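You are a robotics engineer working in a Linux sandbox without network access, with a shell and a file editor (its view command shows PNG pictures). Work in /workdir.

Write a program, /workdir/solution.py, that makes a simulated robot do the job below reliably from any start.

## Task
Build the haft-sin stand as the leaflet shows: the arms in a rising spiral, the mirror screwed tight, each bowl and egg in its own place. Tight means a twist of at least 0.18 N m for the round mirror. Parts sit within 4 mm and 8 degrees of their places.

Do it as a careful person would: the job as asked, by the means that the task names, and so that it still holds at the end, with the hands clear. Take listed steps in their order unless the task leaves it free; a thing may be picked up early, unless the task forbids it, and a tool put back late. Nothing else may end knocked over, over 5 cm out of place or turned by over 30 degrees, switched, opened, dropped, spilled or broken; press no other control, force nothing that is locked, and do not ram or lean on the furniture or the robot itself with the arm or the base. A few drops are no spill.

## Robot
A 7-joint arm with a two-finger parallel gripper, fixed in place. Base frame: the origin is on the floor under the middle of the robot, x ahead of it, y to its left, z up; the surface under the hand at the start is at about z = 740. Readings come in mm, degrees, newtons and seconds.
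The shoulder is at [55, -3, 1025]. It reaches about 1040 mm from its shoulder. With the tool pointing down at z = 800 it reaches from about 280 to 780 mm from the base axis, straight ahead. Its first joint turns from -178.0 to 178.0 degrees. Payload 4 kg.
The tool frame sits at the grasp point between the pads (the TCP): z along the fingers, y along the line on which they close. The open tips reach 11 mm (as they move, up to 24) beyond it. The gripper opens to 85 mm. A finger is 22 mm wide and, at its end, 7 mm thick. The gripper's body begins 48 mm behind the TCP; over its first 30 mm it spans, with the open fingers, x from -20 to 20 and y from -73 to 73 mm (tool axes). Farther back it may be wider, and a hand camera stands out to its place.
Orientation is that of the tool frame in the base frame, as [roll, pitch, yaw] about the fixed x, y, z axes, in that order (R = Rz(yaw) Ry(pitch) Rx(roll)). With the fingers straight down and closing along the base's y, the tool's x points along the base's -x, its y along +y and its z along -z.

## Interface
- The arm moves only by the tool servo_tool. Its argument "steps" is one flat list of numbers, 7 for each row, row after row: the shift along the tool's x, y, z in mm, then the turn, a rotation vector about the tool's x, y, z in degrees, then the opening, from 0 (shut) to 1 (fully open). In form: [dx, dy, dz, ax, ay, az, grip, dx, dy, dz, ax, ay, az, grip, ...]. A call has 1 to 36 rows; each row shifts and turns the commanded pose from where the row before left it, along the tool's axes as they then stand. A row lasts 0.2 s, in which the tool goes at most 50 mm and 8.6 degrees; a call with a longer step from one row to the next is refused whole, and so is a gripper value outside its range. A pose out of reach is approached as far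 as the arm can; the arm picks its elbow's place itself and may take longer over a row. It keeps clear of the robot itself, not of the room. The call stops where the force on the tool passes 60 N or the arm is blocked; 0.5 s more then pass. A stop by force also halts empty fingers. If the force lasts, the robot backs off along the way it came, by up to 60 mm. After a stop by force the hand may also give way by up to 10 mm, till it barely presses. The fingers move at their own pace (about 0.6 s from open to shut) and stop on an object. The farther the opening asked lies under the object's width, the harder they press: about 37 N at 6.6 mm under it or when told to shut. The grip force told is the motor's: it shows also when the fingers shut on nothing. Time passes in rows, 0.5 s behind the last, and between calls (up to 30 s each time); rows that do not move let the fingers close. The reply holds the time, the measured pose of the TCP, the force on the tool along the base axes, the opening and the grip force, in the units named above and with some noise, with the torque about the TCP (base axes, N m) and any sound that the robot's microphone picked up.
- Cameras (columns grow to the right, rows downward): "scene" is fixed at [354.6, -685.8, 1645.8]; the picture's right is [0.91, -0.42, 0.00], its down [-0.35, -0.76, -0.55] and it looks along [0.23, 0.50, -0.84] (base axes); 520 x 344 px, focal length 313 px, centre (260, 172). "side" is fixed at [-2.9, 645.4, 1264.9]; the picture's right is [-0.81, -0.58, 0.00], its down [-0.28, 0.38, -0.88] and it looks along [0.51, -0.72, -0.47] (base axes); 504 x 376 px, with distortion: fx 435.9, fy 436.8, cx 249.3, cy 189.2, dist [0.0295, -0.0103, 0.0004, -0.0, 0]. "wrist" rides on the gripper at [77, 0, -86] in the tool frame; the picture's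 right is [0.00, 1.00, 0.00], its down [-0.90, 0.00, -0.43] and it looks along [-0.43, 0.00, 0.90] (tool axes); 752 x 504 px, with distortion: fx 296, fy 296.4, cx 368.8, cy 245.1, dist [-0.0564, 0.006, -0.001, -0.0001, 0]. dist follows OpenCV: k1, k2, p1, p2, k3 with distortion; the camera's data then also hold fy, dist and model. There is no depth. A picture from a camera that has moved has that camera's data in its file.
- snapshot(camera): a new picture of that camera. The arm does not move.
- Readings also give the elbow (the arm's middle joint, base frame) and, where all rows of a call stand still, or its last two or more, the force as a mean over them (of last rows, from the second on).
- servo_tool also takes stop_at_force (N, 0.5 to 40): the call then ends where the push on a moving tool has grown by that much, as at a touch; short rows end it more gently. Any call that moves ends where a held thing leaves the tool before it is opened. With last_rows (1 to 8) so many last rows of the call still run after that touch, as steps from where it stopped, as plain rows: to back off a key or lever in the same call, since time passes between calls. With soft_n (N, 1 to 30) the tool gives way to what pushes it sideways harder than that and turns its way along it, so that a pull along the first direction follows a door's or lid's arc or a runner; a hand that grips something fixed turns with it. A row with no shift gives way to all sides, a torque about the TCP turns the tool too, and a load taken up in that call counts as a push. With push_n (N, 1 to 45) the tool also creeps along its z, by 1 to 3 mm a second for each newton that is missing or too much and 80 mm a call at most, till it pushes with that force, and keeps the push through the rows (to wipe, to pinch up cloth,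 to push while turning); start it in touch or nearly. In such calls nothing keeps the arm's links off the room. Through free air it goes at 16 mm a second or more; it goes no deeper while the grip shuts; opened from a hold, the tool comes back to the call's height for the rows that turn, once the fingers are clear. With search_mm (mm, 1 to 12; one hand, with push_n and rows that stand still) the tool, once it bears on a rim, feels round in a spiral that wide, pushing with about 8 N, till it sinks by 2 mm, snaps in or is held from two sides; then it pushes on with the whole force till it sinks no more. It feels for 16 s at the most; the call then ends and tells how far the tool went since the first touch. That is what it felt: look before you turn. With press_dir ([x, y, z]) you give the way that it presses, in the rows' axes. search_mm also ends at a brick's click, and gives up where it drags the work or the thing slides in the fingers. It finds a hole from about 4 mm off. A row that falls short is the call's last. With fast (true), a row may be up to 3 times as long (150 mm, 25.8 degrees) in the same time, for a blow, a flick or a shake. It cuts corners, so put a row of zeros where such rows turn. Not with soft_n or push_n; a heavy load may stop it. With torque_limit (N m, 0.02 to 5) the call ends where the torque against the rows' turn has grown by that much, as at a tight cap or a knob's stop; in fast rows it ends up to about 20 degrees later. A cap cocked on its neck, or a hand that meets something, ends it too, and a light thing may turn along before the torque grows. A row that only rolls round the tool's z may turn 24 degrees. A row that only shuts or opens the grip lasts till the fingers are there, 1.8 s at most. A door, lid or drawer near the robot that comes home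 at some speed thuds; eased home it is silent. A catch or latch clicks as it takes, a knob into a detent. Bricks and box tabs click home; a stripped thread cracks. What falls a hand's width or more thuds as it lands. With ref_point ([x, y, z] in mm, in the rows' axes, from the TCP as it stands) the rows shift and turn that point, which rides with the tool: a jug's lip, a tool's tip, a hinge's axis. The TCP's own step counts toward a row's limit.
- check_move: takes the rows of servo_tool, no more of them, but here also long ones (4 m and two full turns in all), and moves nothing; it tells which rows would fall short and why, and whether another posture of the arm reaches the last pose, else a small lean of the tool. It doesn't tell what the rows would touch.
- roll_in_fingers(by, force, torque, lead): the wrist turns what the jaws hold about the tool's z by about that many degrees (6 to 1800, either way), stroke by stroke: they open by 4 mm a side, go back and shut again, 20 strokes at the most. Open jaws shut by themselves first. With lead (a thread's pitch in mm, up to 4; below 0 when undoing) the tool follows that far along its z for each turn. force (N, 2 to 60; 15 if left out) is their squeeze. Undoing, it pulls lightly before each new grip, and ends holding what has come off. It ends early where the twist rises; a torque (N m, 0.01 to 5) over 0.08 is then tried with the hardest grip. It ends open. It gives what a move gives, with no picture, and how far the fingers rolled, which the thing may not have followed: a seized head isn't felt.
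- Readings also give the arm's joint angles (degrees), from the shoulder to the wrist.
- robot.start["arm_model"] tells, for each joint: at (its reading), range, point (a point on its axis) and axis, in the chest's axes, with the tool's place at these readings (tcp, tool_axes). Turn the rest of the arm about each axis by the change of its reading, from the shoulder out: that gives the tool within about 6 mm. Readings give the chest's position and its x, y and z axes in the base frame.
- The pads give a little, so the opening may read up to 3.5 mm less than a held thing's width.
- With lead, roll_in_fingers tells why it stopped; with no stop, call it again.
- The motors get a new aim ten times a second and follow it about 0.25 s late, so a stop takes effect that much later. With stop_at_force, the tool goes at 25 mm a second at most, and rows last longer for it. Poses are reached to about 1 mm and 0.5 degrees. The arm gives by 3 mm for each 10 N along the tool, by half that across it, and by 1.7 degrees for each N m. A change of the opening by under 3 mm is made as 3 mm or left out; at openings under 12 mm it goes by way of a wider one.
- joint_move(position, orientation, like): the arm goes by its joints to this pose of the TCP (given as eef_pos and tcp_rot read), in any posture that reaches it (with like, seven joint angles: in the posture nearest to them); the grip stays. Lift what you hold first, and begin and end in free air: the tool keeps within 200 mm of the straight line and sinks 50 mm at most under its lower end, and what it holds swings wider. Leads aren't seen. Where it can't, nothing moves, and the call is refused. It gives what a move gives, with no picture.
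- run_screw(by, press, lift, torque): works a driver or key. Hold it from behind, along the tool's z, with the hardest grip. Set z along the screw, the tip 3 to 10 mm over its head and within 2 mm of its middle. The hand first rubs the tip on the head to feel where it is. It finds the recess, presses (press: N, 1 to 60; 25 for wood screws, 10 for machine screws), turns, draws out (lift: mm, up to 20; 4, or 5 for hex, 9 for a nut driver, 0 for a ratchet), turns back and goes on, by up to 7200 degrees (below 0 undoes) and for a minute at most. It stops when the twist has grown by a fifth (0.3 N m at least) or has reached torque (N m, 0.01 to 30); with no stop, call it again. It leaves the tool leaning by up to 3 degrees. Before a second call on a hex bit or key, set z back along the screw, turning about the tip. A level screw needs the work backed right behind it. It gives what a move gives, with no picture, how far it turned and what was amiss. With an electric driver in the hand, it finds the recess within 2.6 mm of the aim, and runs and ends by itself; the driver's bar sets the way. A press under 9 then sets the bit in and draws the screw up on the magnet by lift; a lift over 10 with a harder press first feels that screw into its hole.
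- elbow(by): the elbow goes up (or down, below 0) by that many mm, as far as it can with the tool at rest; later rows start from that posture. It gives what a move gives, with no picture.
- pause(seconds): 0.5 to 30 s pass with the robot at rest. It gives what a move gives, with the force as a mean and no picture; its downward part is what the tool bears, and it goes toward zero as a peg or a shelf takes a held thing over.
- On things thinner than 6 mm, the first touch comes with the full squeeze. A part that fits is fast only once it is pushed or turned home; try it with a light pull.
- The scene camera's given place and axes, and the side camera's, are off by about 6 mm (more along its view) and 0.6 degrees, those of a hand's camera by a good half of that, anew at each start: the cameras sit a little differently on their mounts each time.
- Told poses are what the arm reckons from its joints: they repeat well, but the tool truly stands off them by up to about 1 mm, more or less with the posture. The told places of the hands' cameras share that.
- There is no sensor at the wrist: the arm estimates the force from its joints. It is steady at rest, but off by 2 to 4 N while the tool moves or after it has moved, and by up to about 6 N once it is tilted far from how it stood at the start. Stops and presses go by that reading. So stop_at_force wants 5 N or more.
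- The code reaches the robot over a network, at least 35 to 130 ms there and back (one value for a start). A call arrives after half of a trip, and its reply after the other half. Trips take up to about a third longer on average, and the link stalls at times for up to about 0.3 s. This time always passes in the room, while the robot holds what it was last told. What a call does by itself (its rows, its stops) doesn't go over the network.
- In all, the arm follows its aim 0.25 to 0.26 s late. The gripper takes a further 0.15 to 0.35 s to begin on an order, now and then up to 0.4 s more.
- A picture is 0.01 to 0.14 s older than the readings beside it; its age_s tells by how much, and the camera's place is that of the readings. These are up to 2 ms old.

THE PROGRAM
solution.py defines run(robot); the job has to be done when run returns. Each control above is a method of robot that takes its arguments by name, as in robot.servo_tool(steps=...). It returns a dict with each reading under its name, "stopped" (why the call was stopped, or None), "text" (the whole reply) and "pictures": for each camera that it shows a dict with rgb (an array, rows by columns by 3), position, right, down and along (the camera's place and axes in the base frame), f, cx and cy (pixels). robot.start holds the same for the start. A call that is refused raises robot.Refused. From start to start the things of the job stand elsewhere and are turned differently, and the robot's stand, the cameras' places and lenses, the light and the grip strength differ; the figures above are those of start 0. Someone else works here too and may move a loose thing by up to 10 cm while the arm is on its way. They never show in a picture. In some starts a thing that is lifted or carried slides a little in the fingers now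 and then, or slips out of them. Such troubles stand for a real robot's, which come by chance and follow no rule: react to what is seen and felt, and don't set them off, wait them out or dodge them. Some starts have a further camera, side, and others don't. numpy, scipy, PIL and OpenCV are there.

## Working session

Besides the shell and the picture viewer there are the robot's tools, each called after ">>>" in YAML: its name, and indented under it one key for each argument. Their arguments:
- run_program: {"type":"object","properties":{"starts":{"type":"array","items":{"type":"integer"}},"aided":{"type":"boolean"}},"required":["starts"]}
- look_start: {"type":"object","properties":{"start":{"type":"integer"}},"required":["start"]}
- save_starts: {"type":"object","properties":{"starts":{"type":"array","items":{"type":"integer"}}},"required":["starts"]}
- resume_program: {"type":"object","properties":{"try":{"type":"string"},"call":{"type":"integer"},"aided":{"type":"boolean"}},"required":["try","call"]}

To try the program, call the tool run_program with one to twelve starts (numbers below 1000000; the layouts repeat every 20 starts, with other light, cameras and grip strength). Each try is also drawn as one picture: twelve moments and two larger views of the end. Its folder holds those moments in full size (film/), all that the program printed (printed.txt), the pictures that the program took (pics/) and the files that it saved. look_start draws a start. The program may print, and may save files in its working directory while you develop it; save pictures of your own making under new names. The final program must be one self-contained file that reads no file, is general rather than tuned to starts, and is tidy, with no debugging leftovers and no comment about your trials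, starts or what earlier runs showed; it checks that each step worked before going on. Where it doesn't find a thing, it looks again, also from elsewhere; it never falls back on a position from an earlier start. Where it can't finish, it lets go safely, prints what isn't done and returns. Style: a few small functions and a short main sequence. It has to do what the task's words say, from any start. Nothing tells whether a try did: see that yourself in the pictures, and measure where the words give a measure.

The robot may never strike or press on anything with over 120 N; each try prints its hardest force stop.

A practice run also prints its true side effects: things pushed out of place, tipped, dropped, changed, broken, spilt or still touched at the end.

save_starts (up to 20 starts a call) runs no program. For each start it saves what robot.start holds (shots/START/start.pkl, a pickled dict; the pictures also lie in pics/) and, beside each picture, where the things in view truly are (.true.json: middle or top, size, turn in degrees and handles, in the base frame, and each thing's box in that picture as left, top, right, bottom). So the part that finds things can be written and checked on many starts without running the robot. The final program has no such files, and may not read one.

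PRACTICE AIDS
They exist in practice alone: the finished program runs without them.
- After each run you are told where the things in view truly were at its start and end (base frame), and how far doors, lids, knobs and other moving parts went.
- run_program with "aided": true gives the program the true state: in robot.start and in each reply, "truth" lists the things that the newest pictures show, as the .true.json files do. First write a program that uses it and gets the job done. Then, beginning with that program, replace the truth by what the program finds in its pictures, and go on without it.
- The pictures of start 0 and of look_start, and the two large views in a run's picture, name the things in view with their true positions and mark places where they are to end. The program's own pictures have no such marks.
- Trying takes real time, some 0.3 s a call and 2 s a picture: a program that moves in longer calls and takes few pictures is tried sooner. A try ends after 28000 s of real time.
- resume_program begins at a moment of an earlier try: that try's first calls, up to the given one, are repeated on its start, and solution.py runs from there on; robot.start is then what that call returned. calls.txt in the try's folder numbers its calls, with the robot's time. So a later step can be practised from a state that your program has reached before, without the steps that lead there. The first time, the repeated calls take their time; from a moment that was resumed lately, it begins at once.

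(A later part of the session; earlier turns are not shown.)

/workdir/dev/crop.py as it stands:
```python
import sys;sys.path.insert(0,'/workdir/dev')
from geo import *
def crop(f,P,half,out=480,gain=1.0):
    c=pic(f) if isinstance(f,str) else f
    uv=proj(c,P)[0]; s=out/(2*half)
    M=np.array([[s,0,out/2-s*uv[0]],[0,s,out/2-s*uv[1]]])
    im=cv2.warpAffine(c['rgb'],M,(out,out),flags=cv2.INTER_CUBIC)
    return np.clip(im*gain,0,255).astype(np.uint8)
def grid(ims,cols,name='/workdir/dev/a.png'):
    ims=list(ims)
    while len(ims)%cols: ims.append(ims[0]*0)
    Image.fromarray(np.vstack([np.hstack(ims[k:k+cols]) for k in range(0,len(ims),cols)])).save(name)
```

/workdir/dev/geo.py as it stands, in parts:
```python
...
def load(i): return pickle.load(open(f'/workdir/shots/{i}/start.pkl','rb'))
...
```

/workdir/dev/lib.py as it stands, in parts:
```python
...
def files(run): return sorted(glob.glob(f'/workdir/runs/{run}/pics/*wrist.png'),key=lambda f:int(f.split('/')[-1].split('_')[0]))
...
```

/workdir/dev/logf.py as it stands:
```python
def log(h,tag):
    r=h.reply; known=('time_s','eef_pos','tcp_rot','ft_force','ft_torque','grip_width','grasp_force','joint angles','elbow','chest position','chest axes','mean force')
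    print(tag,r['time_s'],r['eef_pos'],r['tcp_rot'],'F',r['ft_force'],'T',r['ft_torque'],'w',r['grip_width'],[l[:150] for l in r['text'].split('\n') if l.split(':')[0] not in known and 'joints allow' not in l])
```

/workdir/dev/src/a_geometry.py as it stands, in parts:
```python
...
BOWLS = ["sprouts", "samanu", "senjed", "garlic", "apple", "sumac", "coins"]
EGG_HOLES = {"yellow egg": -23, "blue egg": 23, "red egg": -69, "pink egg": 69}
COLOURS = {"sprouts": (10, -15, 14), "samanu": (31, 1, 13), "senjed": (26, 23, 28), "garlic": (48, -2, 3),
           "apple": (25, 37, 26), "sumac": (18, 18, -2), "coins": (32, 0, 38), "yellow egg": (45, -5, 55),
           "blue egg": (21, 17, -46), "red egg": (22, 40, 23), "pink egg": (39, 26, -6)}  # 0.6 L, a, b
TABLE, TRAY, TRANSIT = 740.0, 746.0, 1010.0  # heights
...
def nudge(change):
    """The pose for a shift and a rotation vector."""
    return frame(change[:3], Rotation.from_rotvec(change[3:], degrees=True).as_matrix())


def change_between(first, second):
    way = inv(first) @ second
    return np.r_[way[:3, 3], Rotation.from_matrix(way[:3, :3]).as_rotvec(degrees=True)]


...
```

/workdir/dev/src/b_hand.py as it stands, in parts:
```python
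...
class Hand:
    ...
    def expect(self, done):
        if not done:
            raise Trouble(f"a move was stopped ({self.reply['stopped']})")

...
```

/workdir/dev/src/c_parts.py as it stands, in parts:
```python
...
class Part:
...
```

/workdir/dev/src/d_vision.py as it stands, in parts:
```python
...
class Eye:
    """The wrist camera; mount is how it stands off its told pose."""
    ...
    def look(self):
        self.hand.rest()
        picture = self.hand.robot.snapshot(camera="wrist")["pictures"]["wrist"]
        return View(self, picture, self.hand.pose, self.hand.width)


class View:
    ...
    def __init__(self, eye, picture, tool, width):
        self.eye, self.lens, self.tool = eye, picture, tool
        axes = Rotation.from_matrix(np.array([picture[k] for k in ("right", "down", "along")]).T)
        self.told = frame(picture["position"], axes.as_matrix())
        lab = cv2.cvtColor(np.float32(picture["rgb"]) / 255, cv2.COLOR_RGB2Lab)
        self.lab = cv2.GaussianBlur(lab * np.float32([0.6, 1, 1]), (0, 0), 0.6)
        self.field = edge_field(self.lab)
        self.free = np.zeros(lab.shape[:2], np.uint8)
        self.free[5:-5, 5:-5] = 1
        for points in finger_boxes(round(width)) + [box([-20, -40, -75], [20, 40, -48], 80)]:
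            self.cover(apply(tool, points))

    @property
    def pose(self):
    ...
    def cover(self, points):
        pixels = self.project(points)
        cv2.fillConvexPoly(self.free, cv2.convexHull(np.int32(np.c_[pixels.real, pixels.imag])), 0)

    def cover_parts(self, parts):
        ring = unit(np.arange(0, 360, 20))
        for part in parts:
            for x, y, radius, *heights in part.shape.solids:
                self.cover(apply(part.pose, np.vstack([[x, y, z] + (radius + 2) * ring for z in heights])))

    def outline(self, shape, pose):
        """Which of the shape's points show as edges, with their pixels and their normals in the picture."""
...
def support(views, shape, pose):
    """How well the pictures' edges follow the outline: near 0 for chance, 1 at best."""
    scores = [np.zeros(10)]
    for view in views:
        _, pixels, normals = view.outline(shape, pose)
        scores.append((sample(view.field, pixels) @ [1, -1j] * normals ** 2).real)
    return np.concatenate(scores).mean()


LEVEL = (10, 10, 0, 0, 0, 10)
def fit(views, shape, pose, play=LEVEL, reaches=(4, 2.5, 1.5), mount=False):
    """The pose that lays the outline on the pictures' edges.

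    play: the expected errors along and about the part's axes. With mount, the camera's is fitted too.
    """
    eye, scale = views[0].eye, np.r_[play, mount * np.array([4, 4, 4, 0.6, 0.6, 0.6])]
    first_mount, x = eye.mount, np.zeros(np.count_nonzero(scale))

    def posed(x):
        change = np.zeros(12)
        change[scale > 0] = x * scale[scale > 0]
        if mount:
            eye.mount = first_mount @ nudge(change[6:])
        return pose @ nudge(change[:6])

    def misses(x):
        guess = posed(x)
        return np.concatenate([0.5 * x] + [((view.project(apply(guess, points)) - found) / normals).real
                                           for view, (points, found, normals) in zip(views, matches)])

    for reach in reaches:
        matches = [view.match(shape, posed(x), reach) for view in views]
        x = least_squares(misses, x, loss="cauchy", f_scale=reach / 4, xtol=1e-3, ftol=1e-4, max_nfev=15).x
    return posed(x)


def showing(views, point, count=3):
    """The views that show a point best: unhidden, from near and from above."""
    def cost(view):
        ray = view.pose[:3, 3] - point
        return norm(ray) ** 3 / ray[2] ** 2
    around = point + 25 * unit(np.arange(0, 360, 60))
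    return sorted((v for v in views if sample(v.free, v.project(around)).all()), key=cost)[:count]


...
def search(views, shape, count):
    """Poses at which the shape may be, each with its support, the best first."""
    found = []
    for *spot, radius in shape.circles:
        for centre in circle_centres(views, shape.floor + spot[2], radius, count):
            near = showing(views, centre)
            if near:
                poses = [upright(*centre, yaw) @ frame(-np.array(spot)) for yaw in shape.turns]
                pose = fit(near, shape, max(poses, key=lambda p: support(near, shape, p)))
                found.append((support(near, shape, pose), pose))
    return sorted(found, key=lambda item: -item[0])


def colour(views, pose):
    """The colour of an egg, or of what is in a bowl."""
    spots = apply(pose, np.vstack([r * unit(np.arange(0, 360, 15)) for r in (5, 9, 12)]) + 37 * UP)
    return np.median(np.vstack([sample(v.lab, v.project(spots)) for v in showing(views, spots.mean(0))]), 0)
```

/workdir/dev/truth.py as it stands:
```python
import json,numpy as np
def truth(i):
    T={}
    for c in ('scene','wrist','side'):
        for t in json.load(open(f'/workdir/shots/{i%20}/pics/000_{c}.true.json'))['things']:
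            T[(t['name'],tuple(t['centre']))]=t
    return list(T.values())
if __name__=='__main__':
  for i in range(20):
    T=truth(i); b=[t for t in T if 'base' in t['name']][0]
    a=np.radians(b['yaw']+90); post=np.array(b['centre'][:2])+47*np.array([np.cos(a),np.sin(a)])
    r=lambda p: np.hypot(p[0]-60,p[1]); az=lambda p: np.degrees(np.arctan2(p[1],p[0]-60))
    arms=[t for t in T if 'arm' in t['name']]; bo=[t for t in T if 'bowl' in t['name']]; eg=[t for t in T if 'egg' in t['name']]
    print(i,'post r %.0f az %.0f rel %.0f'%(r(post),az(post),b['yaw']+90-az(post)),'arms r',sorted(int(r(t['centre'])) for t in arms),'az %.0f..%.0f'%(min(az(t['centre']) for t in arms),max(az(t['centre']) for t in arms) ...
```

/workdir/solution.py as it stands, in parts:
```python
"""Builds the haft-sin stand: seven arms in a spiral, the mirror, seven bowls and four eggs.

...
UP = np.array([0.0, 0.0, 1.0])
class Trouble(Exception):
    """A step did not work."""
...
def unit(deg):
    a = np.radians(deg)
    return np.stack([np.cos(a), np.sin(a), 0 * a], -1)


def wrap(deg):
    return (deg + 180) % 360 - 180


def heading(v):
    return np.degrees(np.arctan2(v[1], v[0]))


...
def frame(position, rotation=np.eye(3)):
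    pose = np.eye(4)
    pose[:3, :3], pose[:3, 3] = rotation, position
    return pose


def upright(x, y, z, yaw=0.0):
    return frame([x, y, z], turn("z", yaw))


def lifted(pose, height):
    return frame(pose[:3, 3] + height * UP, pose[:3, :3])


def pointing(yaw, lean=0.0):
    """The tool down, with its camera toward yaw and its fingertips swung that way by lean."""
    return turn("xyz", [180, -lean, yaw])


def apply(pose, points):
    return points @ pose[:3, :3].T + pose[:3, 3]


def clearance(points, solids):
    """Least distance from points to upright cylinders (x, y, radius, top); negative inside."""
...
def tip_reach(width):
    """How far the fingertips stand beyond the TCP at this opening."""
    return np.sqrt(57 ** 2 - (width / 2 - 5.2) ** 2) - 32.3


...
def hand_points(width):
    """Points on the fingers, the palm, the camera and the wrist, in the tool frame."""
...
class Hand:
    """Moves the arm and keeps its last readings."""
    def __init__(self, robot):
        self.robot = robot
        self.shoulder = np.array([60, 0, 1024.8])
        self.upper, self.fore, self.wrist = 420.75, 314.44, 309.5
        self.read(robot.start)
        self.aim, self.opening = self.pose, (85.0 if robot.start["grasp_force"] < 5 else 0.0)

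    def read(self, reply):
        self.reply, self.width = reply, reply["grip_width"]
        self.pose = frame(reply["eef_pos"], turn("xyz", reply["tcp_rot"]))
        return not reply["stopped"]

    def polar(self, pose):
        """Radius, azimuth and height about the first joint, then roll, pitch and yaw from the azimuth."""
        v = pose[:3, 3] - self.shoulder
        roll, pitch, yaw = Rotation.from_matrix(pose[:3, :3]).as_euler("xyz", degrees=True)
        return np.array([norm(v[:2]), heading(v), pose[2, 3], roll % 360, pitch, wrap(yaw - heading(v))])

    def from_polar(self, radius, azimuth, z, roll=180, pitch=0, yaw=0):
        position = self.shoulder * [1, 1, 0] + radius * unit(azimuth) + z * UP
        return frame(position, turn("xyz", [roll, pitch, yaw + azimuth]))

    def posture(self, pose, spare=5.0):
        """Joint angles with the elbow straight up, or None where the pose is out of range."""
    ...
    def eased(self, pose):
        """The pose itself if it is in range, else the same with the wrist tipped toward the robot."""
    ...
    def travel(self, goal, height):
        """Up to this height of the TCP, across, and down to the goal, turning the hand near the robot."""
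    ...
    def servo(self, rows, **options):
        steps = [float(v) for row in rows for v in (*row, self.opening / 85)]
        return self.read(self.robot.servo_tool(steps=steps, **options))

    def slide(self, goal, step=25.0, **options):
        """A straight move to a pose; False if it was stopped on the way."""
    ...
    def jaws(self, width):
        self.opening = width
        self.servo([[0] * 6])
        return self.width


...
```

View /workdir/dev/a.png

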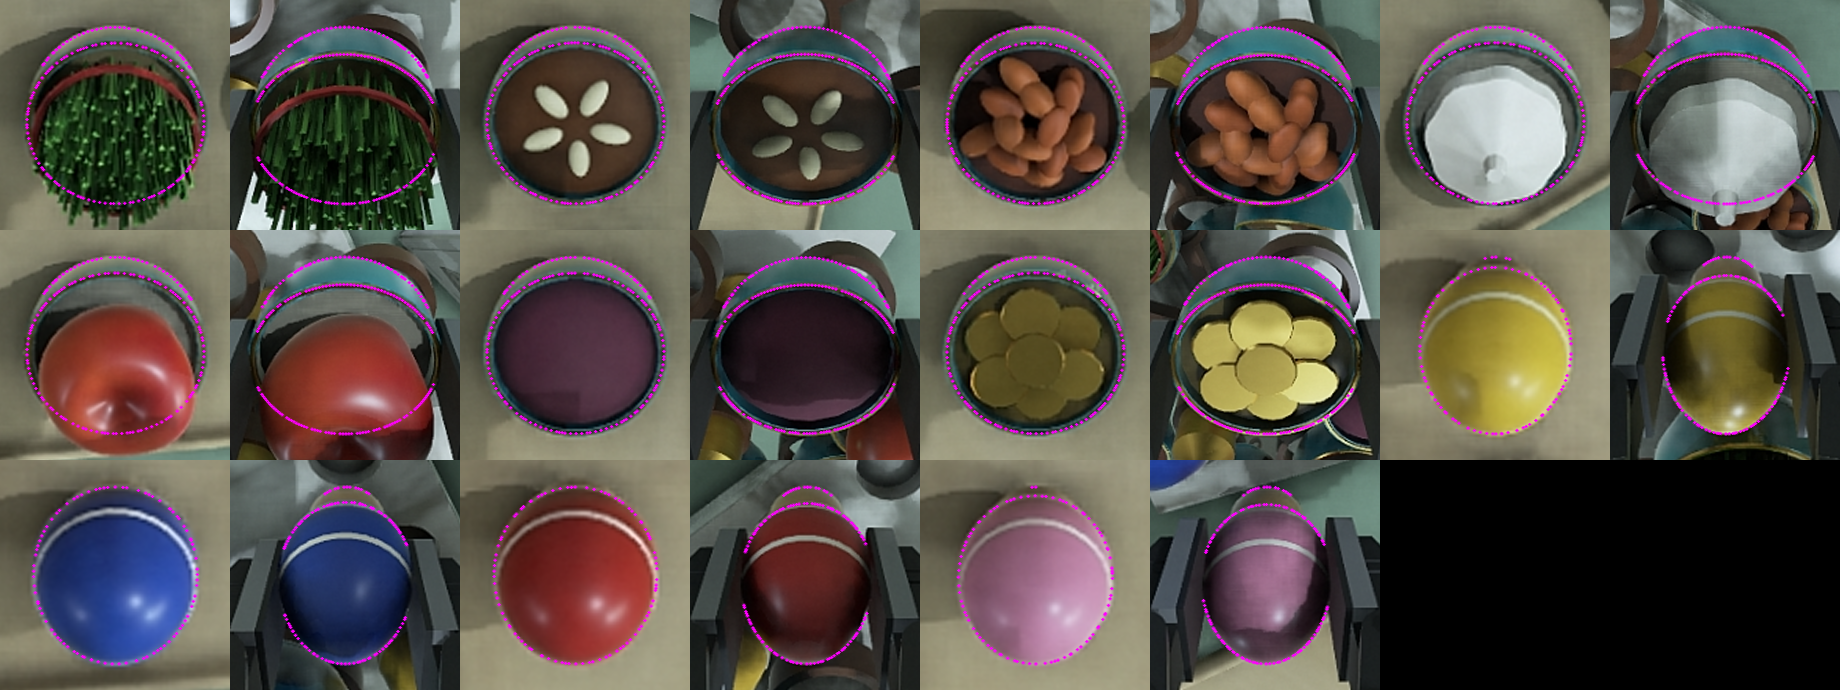

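```bash
cd /workdir/dev; python - <<'E'
p='src/d_vision.py'; s=open(p).read()
s=s.replace('''            self.cover(apply(tool, points))
''','''            self.cover(apply(tool, points))
        self.beside_hand = self.free.copy()
''').replace('''    def cover_parts(self, parts):
        ring = unit(np.arange(0, 360, 20))
''','''    def behind(self, parts):
        """Masks these parts out, too, and no others."""
        self.free, ring = self.beside_hand.copy(), unit(np.arange(0, 360, 20))
''').replace('''for z in heights])))
''','''for z in heights])))
        return self
''').replace("scores = [np.zeros(10)]","scores = [np.zeros(5)]")
s=s.replace('''def showing(''','''def best_fit(views, shape, poses, play=LEVEL, reaches=(4, 2.5, 1.5)):
    """Fits from the likeliest of several poses; gives the support and the pose."""
    pose = fit(views, shape, max(poses, key=lambda p: support(views, shape, p)), play, reaches)
    return support(views, shape, pose), pose


def showing(''')
s=s.replace('''                pose = fit(near, shape, max(poses, key=lambda p: support(near, shape, p)))
                found.append((support(near, shape, pose), pose))
''','''                found.append(best_fit(near, shape, poses))
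''')
s=s.replace('''    first_mount, x =''','''    scale[5] *= len(shape.turns) > 1
    first_mount, x =''')
open(p,'w').write(s)
E
cat > src/e_scene.py <<'E'


# ---------------------------------------------------------------- where the parts are

class Scene:
    """Finds the parts and keeps their poses. A loose part that is not found has the pose None."""

    def __init__(self, hand):
        self.hand, self.eye = hand, Eye(hand)
        self.base = Part("base", BASE, None)
        self.arms = [Part("an arm", ARM, None) for _ in BOWLS]
        self.mirror = Part("the mirror", MIRROR, None)
        self.bowls = [Part(name, BOWL, None) for name in BOWLS]
        self.eggs = [Part(name, EGG, None) for name in EGG_HOLES]
        self.parts = [*self.arms, self.mirror, *self.bowls, *self.eggs]

    def known(self, without=None):
        return [p for p in [self.base, *self.parts] if p.pose is not None and p is not without]

    def solids(self, without, near):
        solids = np.vstack([p.solids() for p in self.known(without)])
        return solids[norm(solids[:, :2] - near[:2], axis=1) < 190]

    def room(self, part, pose):
        """How far the part would keep from the others at this pose."""
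        mine, others = Part("", part.shape, pose).solids(), self.solids(part, pose[:3, 3])
        return (norm(mine[:, None, :2] - others[:, :2], axis=2) - mine[:, 2:3] - others[:, 2]).min(initial=50)

    def survey(self, radius):
        """Pictures of the whole table in front of the robot."""
        azimuths = np.linspace(-60, 100, 9) + (radius - 500) / 8
        views = []
        for k in range(9)[::1 if self.hand.polar(self.hand.pose)[1] < 20 else -1]:
            self.hand.travel(self.hand.from_polar(radius, azimuths[k], 1080, pitch=(-5, -30)[k % 2]), 1080)
            views.append(self.eye.look())
        return views

    def views_of_stand(self, ahead, height, stations):
        """Pictures of a point of the stand from stations: the hand's yaw, its lean and its distance."""
        point, views = apply(self.base.pose, np.array([ahead, 0, height])), []
        for yaw, lean, distance in stations:
            rotation = pointing(heading(point - self.hand.shoulder) + yaw, lean)
            self.hand.travel(frame(point - rotation @ [30, 0, distance], rotation))
            views.append(self.eye.look())
        return views

    def move_stand(self, pose):
        for part in self.parts:
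            if part.placed:
                part.pose = pose @ inv(self.base.pose) @ part.pose
        self.base.pose = pose

    def find_base(self, views):
        found = search(views, BASE, 20)
        print("D base", np.round([s for s, _ in found[:4]], 2))  #D
        if not found or found[0][0] < 0.45:
            return False
        first = self.base.pose is None
        self.move_stand(found[0][1])
        if first:
            views = self.views_of_stand(70, 22, [(0, 15, 260), (80, 0, 190), (155, 10, 200), (0, 0, 190),
                                                 (-80, 0, 190), (-155, 10, 300), (-90, 20, 300)])
            self.base.pose = fit(views, BASE, self.base.pose, reaches=(10, 6, 4, 2.5, 1.5, 1.5), mount=True)
            print("D calibrated", xy(self.base.pose), change_between(np.eye(4), self.eye.mount), support(views, BASE, self.base.pose))  #D
        return True

    def check_base(self, views):
        """Measures the base anew, as far as it shows; it has to be where it was."""
        views = [view.behind(self.known()) for view in views]
        count = sum(len(view.outline(BASE, self.base.pose)[0]) for view in views)
        if count > 60:
            score, pose = best_fit(views, BASE, [self.base.pose], (2, 2, 0, 0, 0, 0.7), (6, 4, 2.5, 1.5))
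            print("D   base", count, round(score, 2), change_between(self.base.pose, pose)[[0, 1, 5]])  #D
            if score < 0.4:
                raise Trouble("the base is not where it was")
            self.move_stand(pose)

    def find_loose(self, views, parts):
        """Finds these parts, all of one shape; bowls and eggs are told apart by their colours."""
        shape, found = parts[0].shape, []
        for score, pose in search(views, shape, 30):
            if score > 0.36 and len(found) < len(parts) and self.room(parts[0], pose) > -4:
                parts[-1 - len(found)].pose = pose
                found.append(pose)
                print("D", parts[0].name[-3:], round(score, 2), xy(pose), end="; ")  #D
        print()  #D
        if found and parts[0].name in COLOURS:
            misfit = np.array([[norm(colour(views, pose) - COLOURS[p.name]) for pose in found] for p in parts])
            for part in parts:
                part.pose = None
            for i, j in zip(*linear_sum_assignment(misfit ** 2)):
                parts[i].pose = found[j] if misfit[i, j] < 24 else None
                print("D", parts[i].name, round(misfit[i, j]), end="; ")  #D
            print()  #D

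    def find_all(self):
        """Looks for the base and all loose parts, from further places while any is missing."""
        views, seen = [], False
        for radius in (500, 580, 420):
            views += self.survey(radius)
            seen = seen or self.find_base(views)
            loose = [p for p in self.parts if not p.placed]
            for part in loose:
                part.pose = None
            for shape in (ARM, EGG, BOWL, MIRROR) if seen else ():
                if any(p.shape is shape for p in loose):
                    self.find_loose(views, [p for p in loose if p.shape is shape])
            if seen and all(p.pose is not None for p in loose):
                return
        if not seen:
            raise Trouble("the base is not to be seen")

    def measure_arms(self):
        """The arms have some play on the post, so their rings are measured once they are clamped."""
        views = self.views_of_stand(0, 90, [(0, 10, 200), (90, 10, 200), (0, 0, 230), (-90, 10, 200)])
        self.check_base(views)
        for arm in self.arms:
            above = [p for p in self.parts if p.placed and p.pose[2, 3] > arm.pose[2, 3] + 5]
            score, pose = best_fit([view.behind(above) for view in views], ARM, [arm.pose], (1, 1, 0, 0, 1, 4),
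                                   (8, 4, 2.5, 1.5))
            print("D arm", round(score, 2), change_between(arm.pose, pose))  #D
            if score < 0.3:
                raise Trouble("an arm is not in its place")
            arm.pose = pose
E
cat > src/f_job.py <<'E'


# ---------------------------------------------------------------- planning a grasp

def grasp(shape, side=0, lean=0):
    """The tool's pose in the frame of a part that it holds."""
    x, z, depth = shape.pinch
    rotation = pointing(side, lean)
    z = max(z, 1.5 - depth * rotation[2, 2] + 11 * abs(rotation[2, 0]))
    return frame([x, 0, z] + (depth - tip_reach(shape.width)) * rotation[:, 2], rotation)


def grasps(shape):
    leans = [0] if shape is MIRROR else range(-40, 41, 5) if shape is ARM else range(-24, 25, 6)
    return [grasp(shape, side, lean) for side in ((0, 180) if shape is ARM else (0,)) for lean in leans]


def run_in(part, pose):
    """From how high above this pose the part has to come straight down; an arm must clear the post."""
    return 897 - pose[2, 3] if part.shape is ARM and pose[2, 3] > 770 else 22


def awkwardness(scene, part, pose, hold):
    """The cost of holding the part at this pose and of going straight up from there; inf if it can't be done."""
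    hand, tool = scene.hand, pose @ hold
    if not (hand.posture(tool) and hand.posture(lifted(tool, run_in(part, pose)))):
        return np.inf
    points, solids = hand_points(part.shape.gap), scene.solids(part, tool[:3, 3])
    way = [hand.eased(lifted(tool, height)) for height in (0, 30, 70, 120)]
    room = min([clearance(apply(p, points), solids) for p in way] + [apply(tool, points[points[:, 2] < -45])[:, 2].min() - 765])
    overhang = (points @ tool[:3, :3].T @ (-scene.base.pose[:3, 0] - 0.36 * UP)).max()  # toward the leaflet
    tipping = norm(change_between(tool, way[-1])[3:])
    leaning = np.degrees(np.arccos(min(1, -tool[2, 2])))
    return np.inf if room < 1.5 else max(0, 9 - room) ** 2 + 0.3 * max(0, overhang - 35) + 0.3 * (tipping + leaning)


def easiest(scene, part, pose, hold):
    """The cost and the pose of the easiest among the turns of the part that come to the same."""
    poses = [pose @ upright(0, 0, 0, yaw) for yaw in range(0, 360, max(10, part.shape.turns.stop))]
    costs = [awkwardness(scene, part, p, hold) + 0.005 * abs(scene.hand.polar(p @ hold)[5]) for p in poses]
    return min(costs), poses[np.argmin(costs)]


def costs(scene, parts, goals):
    """For each part, goal and grasp the cost of the move."""
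    holds = grasps(parts[0].shape)
    picks = [[easiest(scene, part, part.pose, hold)[0] for hold in holds] for part in parts]
    puts = [[easiest(scene, parts[0], goal, hold)[0] for hold in holds] for goal in goals]
    return np.array(picks)[:, None] + np.array(puts)


# ---------------------------------------------------------------- handling the parts

class Builder:
    def __init__(self, robot):
        self.hand = Hand(robot)
        self.scene = Scene(self.hand)
        self.look = self.scene.eye.look
        self.holding, self.held = None, None  # the part in the fingers, and its pose in the tool frame
        self.vacated = []                     # the poses at which parts were picked up

    def locate(self, part, views, reaches):
        score, pose = best_fit(views, part.shape, [part.pose], reaches=reaches)
        print("D   locate", round(score, 2), change_between(part.pose, pose)[[0, 1, 5]])  #D
        if support(views[-1:], part.shape, pose) < 0.33:
            raise Trouble(f"{part.name} is not where it was")
        part.pose = pose

    def pick(self, part, hold):
        hand, shape = self.hand, part.shape
        cost, part.pose = easiest(self.scene, part, part.pose, hold)
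        print("D pick", part.name, round(cost, 1), hand.polar(part.pose @ hold).round())  #D
        hand.jaws(85)
        hand.travel(lifted(part.pose @ hold, 85))
        views = [self.look()]
        self.locate(part, views, (8, 4, 2.5, 1.5))
        hand.jaws(shape.gap)
        hand.expect(hand.slide(lifted(part.pose @ hold, 80)))
        hand.expect(hand.slide(part.pose @ hold, 4, stop_at_force=10))
        self.locate(part, views + [self.look()], (4, 2.5, 1.5))
        hand.expect(hand.slide(part.pose @ hold, 1))
        hand.jaws(0)
        print("D   grip", hand.width, hand.reply["grasp_force"], change_between(part.pose @ hold, hand.pose))  #D
        if abs(hand.width - shape.width) > 3.5:
            raise Trouble(f"the fingers did not get {part.name}")
        self.holding, self.held = part, inv(hold)
        self.vacated.append(part.pose)

    def check_hold(self):
        """Measures how the part lies in the fingers, and gives the picture."""
        part, view = self.holding, self.look()
        pose, pivot = view.tool @ self.held, frame([part.shape.pinch[0], 0, part.shape.pinch[1]])
        score, best = best_fit([view], part.shape, [pose], (3, 0.5, 0, 0, 0, 0))
        slips = [pose @ pivot @ nudge([x, 0, z, 0, tilt, 0]) @ inv(pivot)
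                 for x in range(-6, 7, 3) for z in range(-12, 4, 3) for tilt in range(-15, 16, 5)]
        slip_score, slipped = best_fit([view], part.shape, slips, (5, 0.5, 3, 0, 4, 0), (8, 4, 2.5, 1.5))
        print("D   hold", round(score, 2), change_between(pose, best)[:2], round(slip_score, 2), change_between(pose, slipped)[[0, 2, 4]], self.hand.width)  #D
        if slip_score > score + 0.05:
            score, best = slip_score, slipped
        if score < 0.28 or abs(self.hand.width - part.shape.width) > 5:
            raise Trouble(f"{part.name} is not held well")
        part.pose, self.held = best, inv(view.tool) @ best
        return view

    def lower(self, goal):
        """Lowers the held part slowly till it bears on something; gives how far that is above the goal."""
        hand, tool = self.hand, goal @ inv(self.held)
        while (above := hand.pose[2, 3] - tool[2, 3]) > -4:
            if not hand.slide(lifted(tool, max(above - 34, -6)), 1, stop_at_force=9):
                break
        print("D   lower", round(hand.pose[2, 3] - tool[2, 3], 1), change_between(tool, hand.pose), hand.reply["ft_force"], hand.reply["stopped"])  #D
        return hand.pose[2, 3] - tool[2, 3]

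    def insert(self, place):
        """Brings the held part to a place, given in the frame of the base, and seats it."""
        hand, part, base = self.hand, self.holding, self.scene.base
        rise = run_in(part, base.pose @ place)
        print("D insert", hand.polar(base.pose @ place @ inv(self.held)).round(), round(awkwardness(self.scene, part, base.pose @ place, inv(self.held)), 1))  #D
        hand.travel(lifted(base.pose @ place @ inv(self.held), rise))
        self.scene.check_base([self.check_hold()])
        for _ in range(2):
            hand.expect(hand.slide(lifted(base.pose @ place @ inv(self.held), rise), 2))
        print("D   hover", change_between(lifted(base.pose @ place @ inv(self.held), rise), hand.pose))  #D
        goal = base.pose @ place
        for _ in range(3):
            if self.lower(goal) < 4.5:
                return goal
            hand.servo([[0] * 6] * 3, push_n=8, search_mm=4, press_dir=(-hand.pose[2, :3]).tolist())
            print("D   search", hand.reply["text"][-200:])  #D
            goal[:2, 3] = (hand.pose @ self.held)[:2, 3]
        raise Trouble(f"{part.name} does not go home")

    def let_go(self, part, rise=60):
        self.holding = None
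        self.hand.jaws(part.shape.gap)
        self.hand.expect(self.hand.slide(lifted(self.hand.pose, rise), 10))

    def set_down(self, spot):
        """Puts the held part on a free spot of the tray."""
        part = self.holding
        spot = easiest(self.scene, part, spot, inv(self.held))[1]
        self.hand.travel(lifted(spot @ inv(self.held), 25))
        self.lower(spot)
        part.pose = spot
        self.let_go(part)

    def fetch(self, part, goal):
        """Picks the part up in a grasp that suits the goal; if there is none, it is first set down nearer."""
        if part.pose is None:
            raise Trouble(f"{part.name} is not to be seen")
        options = costs(self.scene, [part], [goal])[0, 0]
        if np.isinf(options.min()):
            spots = [s for s in self.vacated if self.scene.room(part, s) > 10 and norm(s[:2, 3] - part.pose[:2, 3]) > 50]
            detours = costs(self.scene, [part], spots)[0] if spots else options[None]
            usable = np.flatnonzero(np.isfinite(detours.min(1)))
            if not len(usable):
                raise Trouble(f"there is no way to grasp {part.name}")
            k = min(usable, key=lambda k: self.hand.polar(spots[k])[0])
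            self.pick(part, grasps(part.shape)[detours[k].argmin()])
            self.set_down(spots[k])
            options = costs(self.scene, [part], [goal])[0, 0]
        if np.isinf(options.min()):
            raise Trouble(f"there is no way to grasp {part.name}")
        self.pick(part, grasps(part.shape)[options.argmin()])

    def add(self, part, place):
        """Takes a part to its place on the stand, and looks whether it sits there."""
        base = self.scene.base
        self.fetch(part, base.pose @ place)
        place = inv(base.pose) @ easiest(self.scene, part, base.pose @ place, inv(self.held))[1]
        self.insert(place)
        part.pose = base.pose @ place
        self.let_go(part)
        self.hand.jaws(85 if part.shape is ARM and False else part.shape.gap)  #D
        score, pose = best_fit([self.look()], part.shape, [part.pose], (2, 2, 0, 0, 3, 3))
        print("D   placed", round(score, 2), change_between(part.pose, pose))  #D
        if score < 0.25 or norm(pose[:3, 3] - part.pose[:3, 3]) > 4:
            raise Trouble(f"{part.name} does not sit in its place")
        part.placed = True

    def add_arm(self, level):
        """The arm for this level is chosen so that the remaining ones are within reach, too."""
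        places = [upright(0, 0, 36 + 14 * k, k * 360 / 7) for k in range(level, 7)]
        arms = [arm for arm in self.scene.arms[level:] if arm.pose is not None]
        if not arms:
            raise Trouble("no further arm is to be seen")
        table = costs(self.scene, arms, [self.scene.base.pose @ p for p in places[:len(arms)]]).min(2)
        arm = arms[linear_sum_assignment(np.minimum(table, 1000 - np.arange(len(arms))).T)[1][0]]
        self.scene.arms.remove(arm)
        self.scene.arms.insert(level, arm)
        self.add(arm, places[0])

    def add_bowl(self, level):
        place = inv(self.scene.base.pose) @ self.scene.arms[level].pose @ frame([82, 0, 7])
        self.add(self.scene.bowls[level], upright(*place[:3, 3]))

    def add_egg(self, egg):
        self.add(egg, upright(137, EGG_HOLES[egg.name], 12))

    def wound_back(self, pose):
        """Of the mirror's two alike poses, the one from which the wrist can turn it clockwise the farther."""
        yaw = self.hand.polar(pose @ grasp(MIRROR))[5]
        return pose if -15 < yaw <= 165 else pose @ upright(0, 0, 0, 180)

    def stroke(self, free):
        """Turns the mirror clockwise by up to half a turn; True once it is tight.

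        free collects the twist that is read while it still turns freely.
        """
        hand, left, step = self.hand, min(180, self.hand.polar(self.hand.pose)[5] + 165), 30
        while left > 1:
            step = min(step, left)
            hand.expect(hand.servo([[0, 0, 0, 0, 0, step / 4]] * 4, push_n=4))
            left -= step
            twist = hand.twist(3)
            if len(free) > 8 and twist > np.median(free) + 0.15:
                twist = hand.twist(10)
            rise = twist - np.median(free) if len(free) > 8 else 0
            print("D %.2f" % twist, end=" ")  #D
            if rise > 0.4:
                print("D tight", np.median(free), hand.reply["tcp_rot"], hand.pose[2, 3])  #D
                return True
            step = 8 if rise > 0.15 else 30
            free.append(twist)
        print("D z", hand.pose[2, 3], hand.reply["ft_force"], hand.width)  #D
        return False

    def leave_mirror(self):
        """Lets go, rises clear of the disc, and looks how it stands."""
        mirror, base = self.scene.mirror, self.scene.base
        foot = frame([*base.pose[:2, 3], (self.hand.pose @ self.held)[2, 3]])
        yaw = heading((self.hand.pose @ self.held)[:, 0])
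        self.let_go(mirror, 82)
        score, pose = best_fit([self.look()], MIRROR, [foot @ upright(0, 0, 0, yaw + lag) for lag in range(-10, 41, 5)],
                               (1, 1, 1, 0, 0, 10))
        mirror.pose, mirror.placed = foot @ upright(0, 0, 0, heading(pose[:, 0])), score > 0.3
        print("D   mirror", round(score, 2), pose[:3, 3] - foot[:3, 3], foot[2, 3], "lag", wrap(heading(pose[:, 0]) - yaw), "facing", (heading(pose[:, 0]) - heading(base.pose[:, 0])) % 180 - 90)  #D
        if not mirror.placed:
            raise Trouble("the mirror is not on the post")

    def add_mirror(self):
        """It is set on so that it ends facing the front after its four turns and a bit."""
        hand, mirror, base, free = self.hand, self.scene.mirror, self.scene.base, []
        if not mirror.placed:
            goal = self.wound_back(base.pose @ upright(0, 0, 138, 150))
            self.fetch(mirror, goal)
            self.insert(inv(base.pose) @ goal)
            self.stroke(free)
            self.leave_mirror()
        for _ in range(14):
            tool = self.wound_back(mirror.pose) @ grasp(MIRROR)
            hand.travel(lifted(tool, 82), tool[2, 3] + 82)
            hand.expect(hand.slide(tool, 4, stop_at_force=10))
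            hand.jaws(0)
            if abs(hand.width - MIRROR.width) > 3.5:
                raise Trouble("the fingers did not get the mirror")
            self.held = inv(grasp(MIRROR))
            tight = self.stroke(free)
            self.leave_mirror()
            if tight:
                return
        raise Trouble("the mirror does not get tight")

    def clear_hand(self):
        """Sets down what is still held, and raises the hand."""
        hand, part = self.hand, self.holding
        if part and hand.width > part.shape.width / 2:
            self.set_down(self.vacated[-1])
        self.holding = None
        hand.jaws(max(hand.opening, hand.width + 10) if hand.width < 75 else 85)
        hand.slide(lifted(hand.pose, max(0, TRANSIT - hand.pose[2, 3])))

    def attempt(self, step, *arguments):
        """Does a step; where it fails, looks for everything anew and tries again."""
        for tries_left in range(3, -1, -1):
            try:
                return step(*arguments)
            except Trouble as trouble:
                print("Trouble:", trouble)
                print("D time", self.hand.reply["time_s"], self.hand.pose[:3, 3], self.hand.width)  #D
                if not tries_left:
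                    raise
                self.clear_hand()
                self.scene.find_all()


def run(robot):
    builder = Builder(robot)
    scene = builder.scene
    try:
        scene.find_all()
        for level in range(7):
            builder.attempt(builder.add_arm, level)
        builder.attempt(builder.add_mirror)
        builder.attempt(scene.measure_arms)
        for level in range(7):
            builder.attempt(builder.add_bowl, level)
        for egg in scene.eggs:
            builder.attempt(builder.add_egg, egg)
        print("The stand is built.")
    except Trouble as trouble:
        print(f"Not done: {trouble}. Not in place:", ", ".join(p.name for p in scene.parts if not p.placed))
    builder.clear_hand()
    scene.views_of_stand(40, 90, [(0, 10, 230), (0, 35, 260)])  #D
np.set_printoptions(precision=1, suppress=True, linewidth=200)  #D
def xy(p): return np.array([*p[:2, 3], heading(p[:, 0])])  #D
E
cat > build.sh <<'E'
#!/bin/bash
cd /workdir; cat dev/src/*.py > solution.py
if [ "$1" = final ]; then sed -i '/#D$/d' solution.py; fi
python -m py_compile solution.py && wc -l solution.py; rm -rf __pycache__
E
chmod +x build.sh; sed -i 's/        for part in self.parts:\n            if part.placed:/X/' src/e_scene.py; ./build.sh
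sed -i 's/^for f in sorted.*/exec(compile(open("\/workdir\/solution.py").read(),"solution.py","exec"))/' lib.py
cat > v7.py <<'E'
from lib import *
import pickle
class R: start=pickle.load(open('/workdir/shots/0/start.pkl','rb'))
for s in map(int,sys.argv[1:]):
    sc=Scene(Hand(R)); V=[view(sc.eye,f) for f in files(f'023_start{s}')[1:]]
    sc.survey=lambda r: V[:9]; sc.views_of_stand=lambda *a: V[9:]
    t=time.time(); sc.find_all(); print(s,'time',time.time()-t)
    t=time.time(); places=[sc.base.pose@upright(0,0,36+14*k,k*360/7) for k in range(7)]
    tb=costs(sc,sc.arms,places).min(2); r,c=linear_sum_assignment(np.minimum(tb,1000).T); print(tb.T[r,c],time.time()-t)
    for a,p in zip(sc.arms,places): a.pose=p
    print('mirror',costs(sc,[sc.mirror],[sc.base.pose@upright(0,0,138,150)]).min()); sc.mirror.pose=sc.base.pose@upright(0,0,134,90)
    t=time.time()
    for b,p in list(zip(sc.bowls,[p@frame([82,0,7]) for p in places]))+[(e,sc.base.pose@upright(137,EGG_HOLES[e.name],12)) for e in sc.eggs]:
        c=costs(sc,[b],[p])[0,0]; print(b.name,c.min().round(1),c.argmin()*6-24,end='; '); b.pose=p
    print(time.time()-t)
E
export OMP_NUM_THREADS=1; (python v7.py 44 > o1.txt 2>&1 &  python v7.py 45 > o2.txt 2>&1; wait); cat o1.txt o2.txt
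```

```text
954 solution.py
D base [0.54 0.48 0.29 0.28]
D calibrated [608.29 -98.2  171.66] [ 3.19  5.92 11.92  0.15  0.86 -1.58] 0.9032754095407836
D arm 0.69 [ 437.19  153.4  -177.14]; D arm 0.56 [351.96 211.62   7.29]; D arm 0.52 [438.73 278.89 177.77]; D arm 0.49 [346.15 337.84   6.41]; D arm 0.49 [596.48 349.49 179.71]; D arm 0.43 [510.2  281.61   5.3 ]; D arm 0.42 [ 594.88  223.25 -179.44]; 
D egg 0.65 [ 334.19 -324.98    0.  ]; D egg 0.58 [ 333.32 -388.03    0.  ]; D egg 0.56 [ 333.29 -445.59    0.  ]; D egg 0.52 [ 331.27 -509.59    0.  ]; 
D yellow egg 3; D blue egg 3; D red egg 4; D pink egg 5; 
D uts 0.62 [ 587.16 -422.04    0.  ]; D uts 0.61 [ 587.74 -335.22    0.  ]; D uts 0.59 [ 496.14 -332.63    0.  ]; D uts 0.57 [ 404.98 -328.28    0.  ]; D uts 0.53 [ 586.54 -509.1     0.  ]; D uts 0.48 [ 495.95 -507.53    0.  ]; D uts 0.47 [ 493.59 -418.29    0.  ]; 
D sprouts 2; D samanu 8; D senjed 5; D garlic 7; D apple 7; D sumac 5; D coins 14; 

D arm 0.7 [ 437.2   153.4  -177.14]; D arm 0.69 [351.16 212.02   2.52]; D arm 0.61 [438.33 279.26 178.22]; D arm 0.57 [346.06 338.15   6.42]; D arm 0.56 [ 599.32  350.31 -177.6 ]; D arm 0.55 [510.64 282.35   4.63]; D arm 0.51 [ 591.42  223.83 -177.48]; 
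D egg 0.76 [ 332.44 -509.08    0.  ]; D egg 0.74 [ 334.26 -325.05    0.  ]; D egg 0.72 [ 332.81 -382.14    0.  ]; D egg 0.66 [ 333.23 -445.66    0.  ]; 
D yellow egg 10; D blue egg 2; D red egg 4; D pink egg 3; 
D uts 0.76 [ 588.5  -334.71    0.  ]; D uts 0.73 [ 586.91 -422.39    0.  ]; D uts 0.64 [ 586.65 -509.2     0.  ]; D uts 0.63 [ 493.76 -337.49    0.  ]; D uts 0.61 [ 404.93 -328.25    0.  ]; D uts 0.55 [ 495.9  -507.41    0.  ]; D uts 0.45 [ 491.71 -414.78    0.  ]; 
D sprouts 2; D samanu 5; D senjed 6; D garlic 11; D apple 4; D sumac 6; D coins 12; 
D ror 0.46 [474.57 -60.09  83.76]; 
44 time 92.44022870063782
[11.08  2.15  2.85  1.56  1.47  3.04  2.26] 0.7793383598327637
mirror inf
sprouts 6.9 0; samanu 8.9 -12; senjed 3.1 0; garlic 6.1 -6; apple 5.0 0; sumac 7.3 0; coins 1.4 0; yellow egg 3.6 0; blue egg 15.7 0; red egg 7.9 -6; pink egg 4.3 0; 40.40783452987671
D base [0.86 0.82 0.39 0.3 ]
D calibrated [ 473.13  565.2  -140.97] [-0.88 -0.75 -2.    0.27 -0.13 -0.23] 0.8790000800325504
D arm 0.72 [-23.14 662.24  41.03]; D arm 0.7 [ 251.11  733.55 -139.07]; D arm 0.66 [  85.97  673.85 -139.04]; D arm 0.64 [ 168.74  578.21 -139.3 ]; D arm 0.64 [ 59.34 566.91  41.09]; D arm 0.59 [142.02 721.77  40.74]; D arm 0.54 [ 168.72  828.64 -139.21]; 
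D egg 0.89 [530.    79.03   0.  ]; D egg 0.86 [405.63 221.88   0.  ]; D egg 0.84 [446.9  173.98   0.  ]; D egg 0.8 [488.81 126.88   0.  ]; 
D yellow egg 3; D blue egg 2; D red egg 1; D pink egg 2; 
D uts 0.77 [654.21 312.72   0.  ]; D uts 0.74 [597.46 379.05   0.  ]; D uts 0.7 [531.27 320.06   0.  ]; D uts 0.59 [644.13 188.34   0.  ]; D uts 0.57 [710.85 246.94   0.  ]; D uts 0.56 [463.47 258.48   0.  ]; D uts 0.49 [593.28 253.48   0.  ]; 
D sprouts 2; D samanu 1; D senjed 1; D garlic 2; D apple 2; D sumac 1; D coins 3; 
D ror 0.55 [558.17 155.72 129.77]; 
45 time 56.9012348651886
[15.3   2.24  4.12  7.38 10.54  9.45  2.79] 0.38406872749328613
mirror inf
sprouts 4.1 0; samanu 3.9 0; senjed 2.4 0; garlic 11.9 -12; apple 19.5 18; sumac 15.6 18; coins 2.1 0; yellow egg 1.4 0; blue egg 15.7 0; red egg 7.6 -6; pink egg 4.3 0; 30.258867502212524
```

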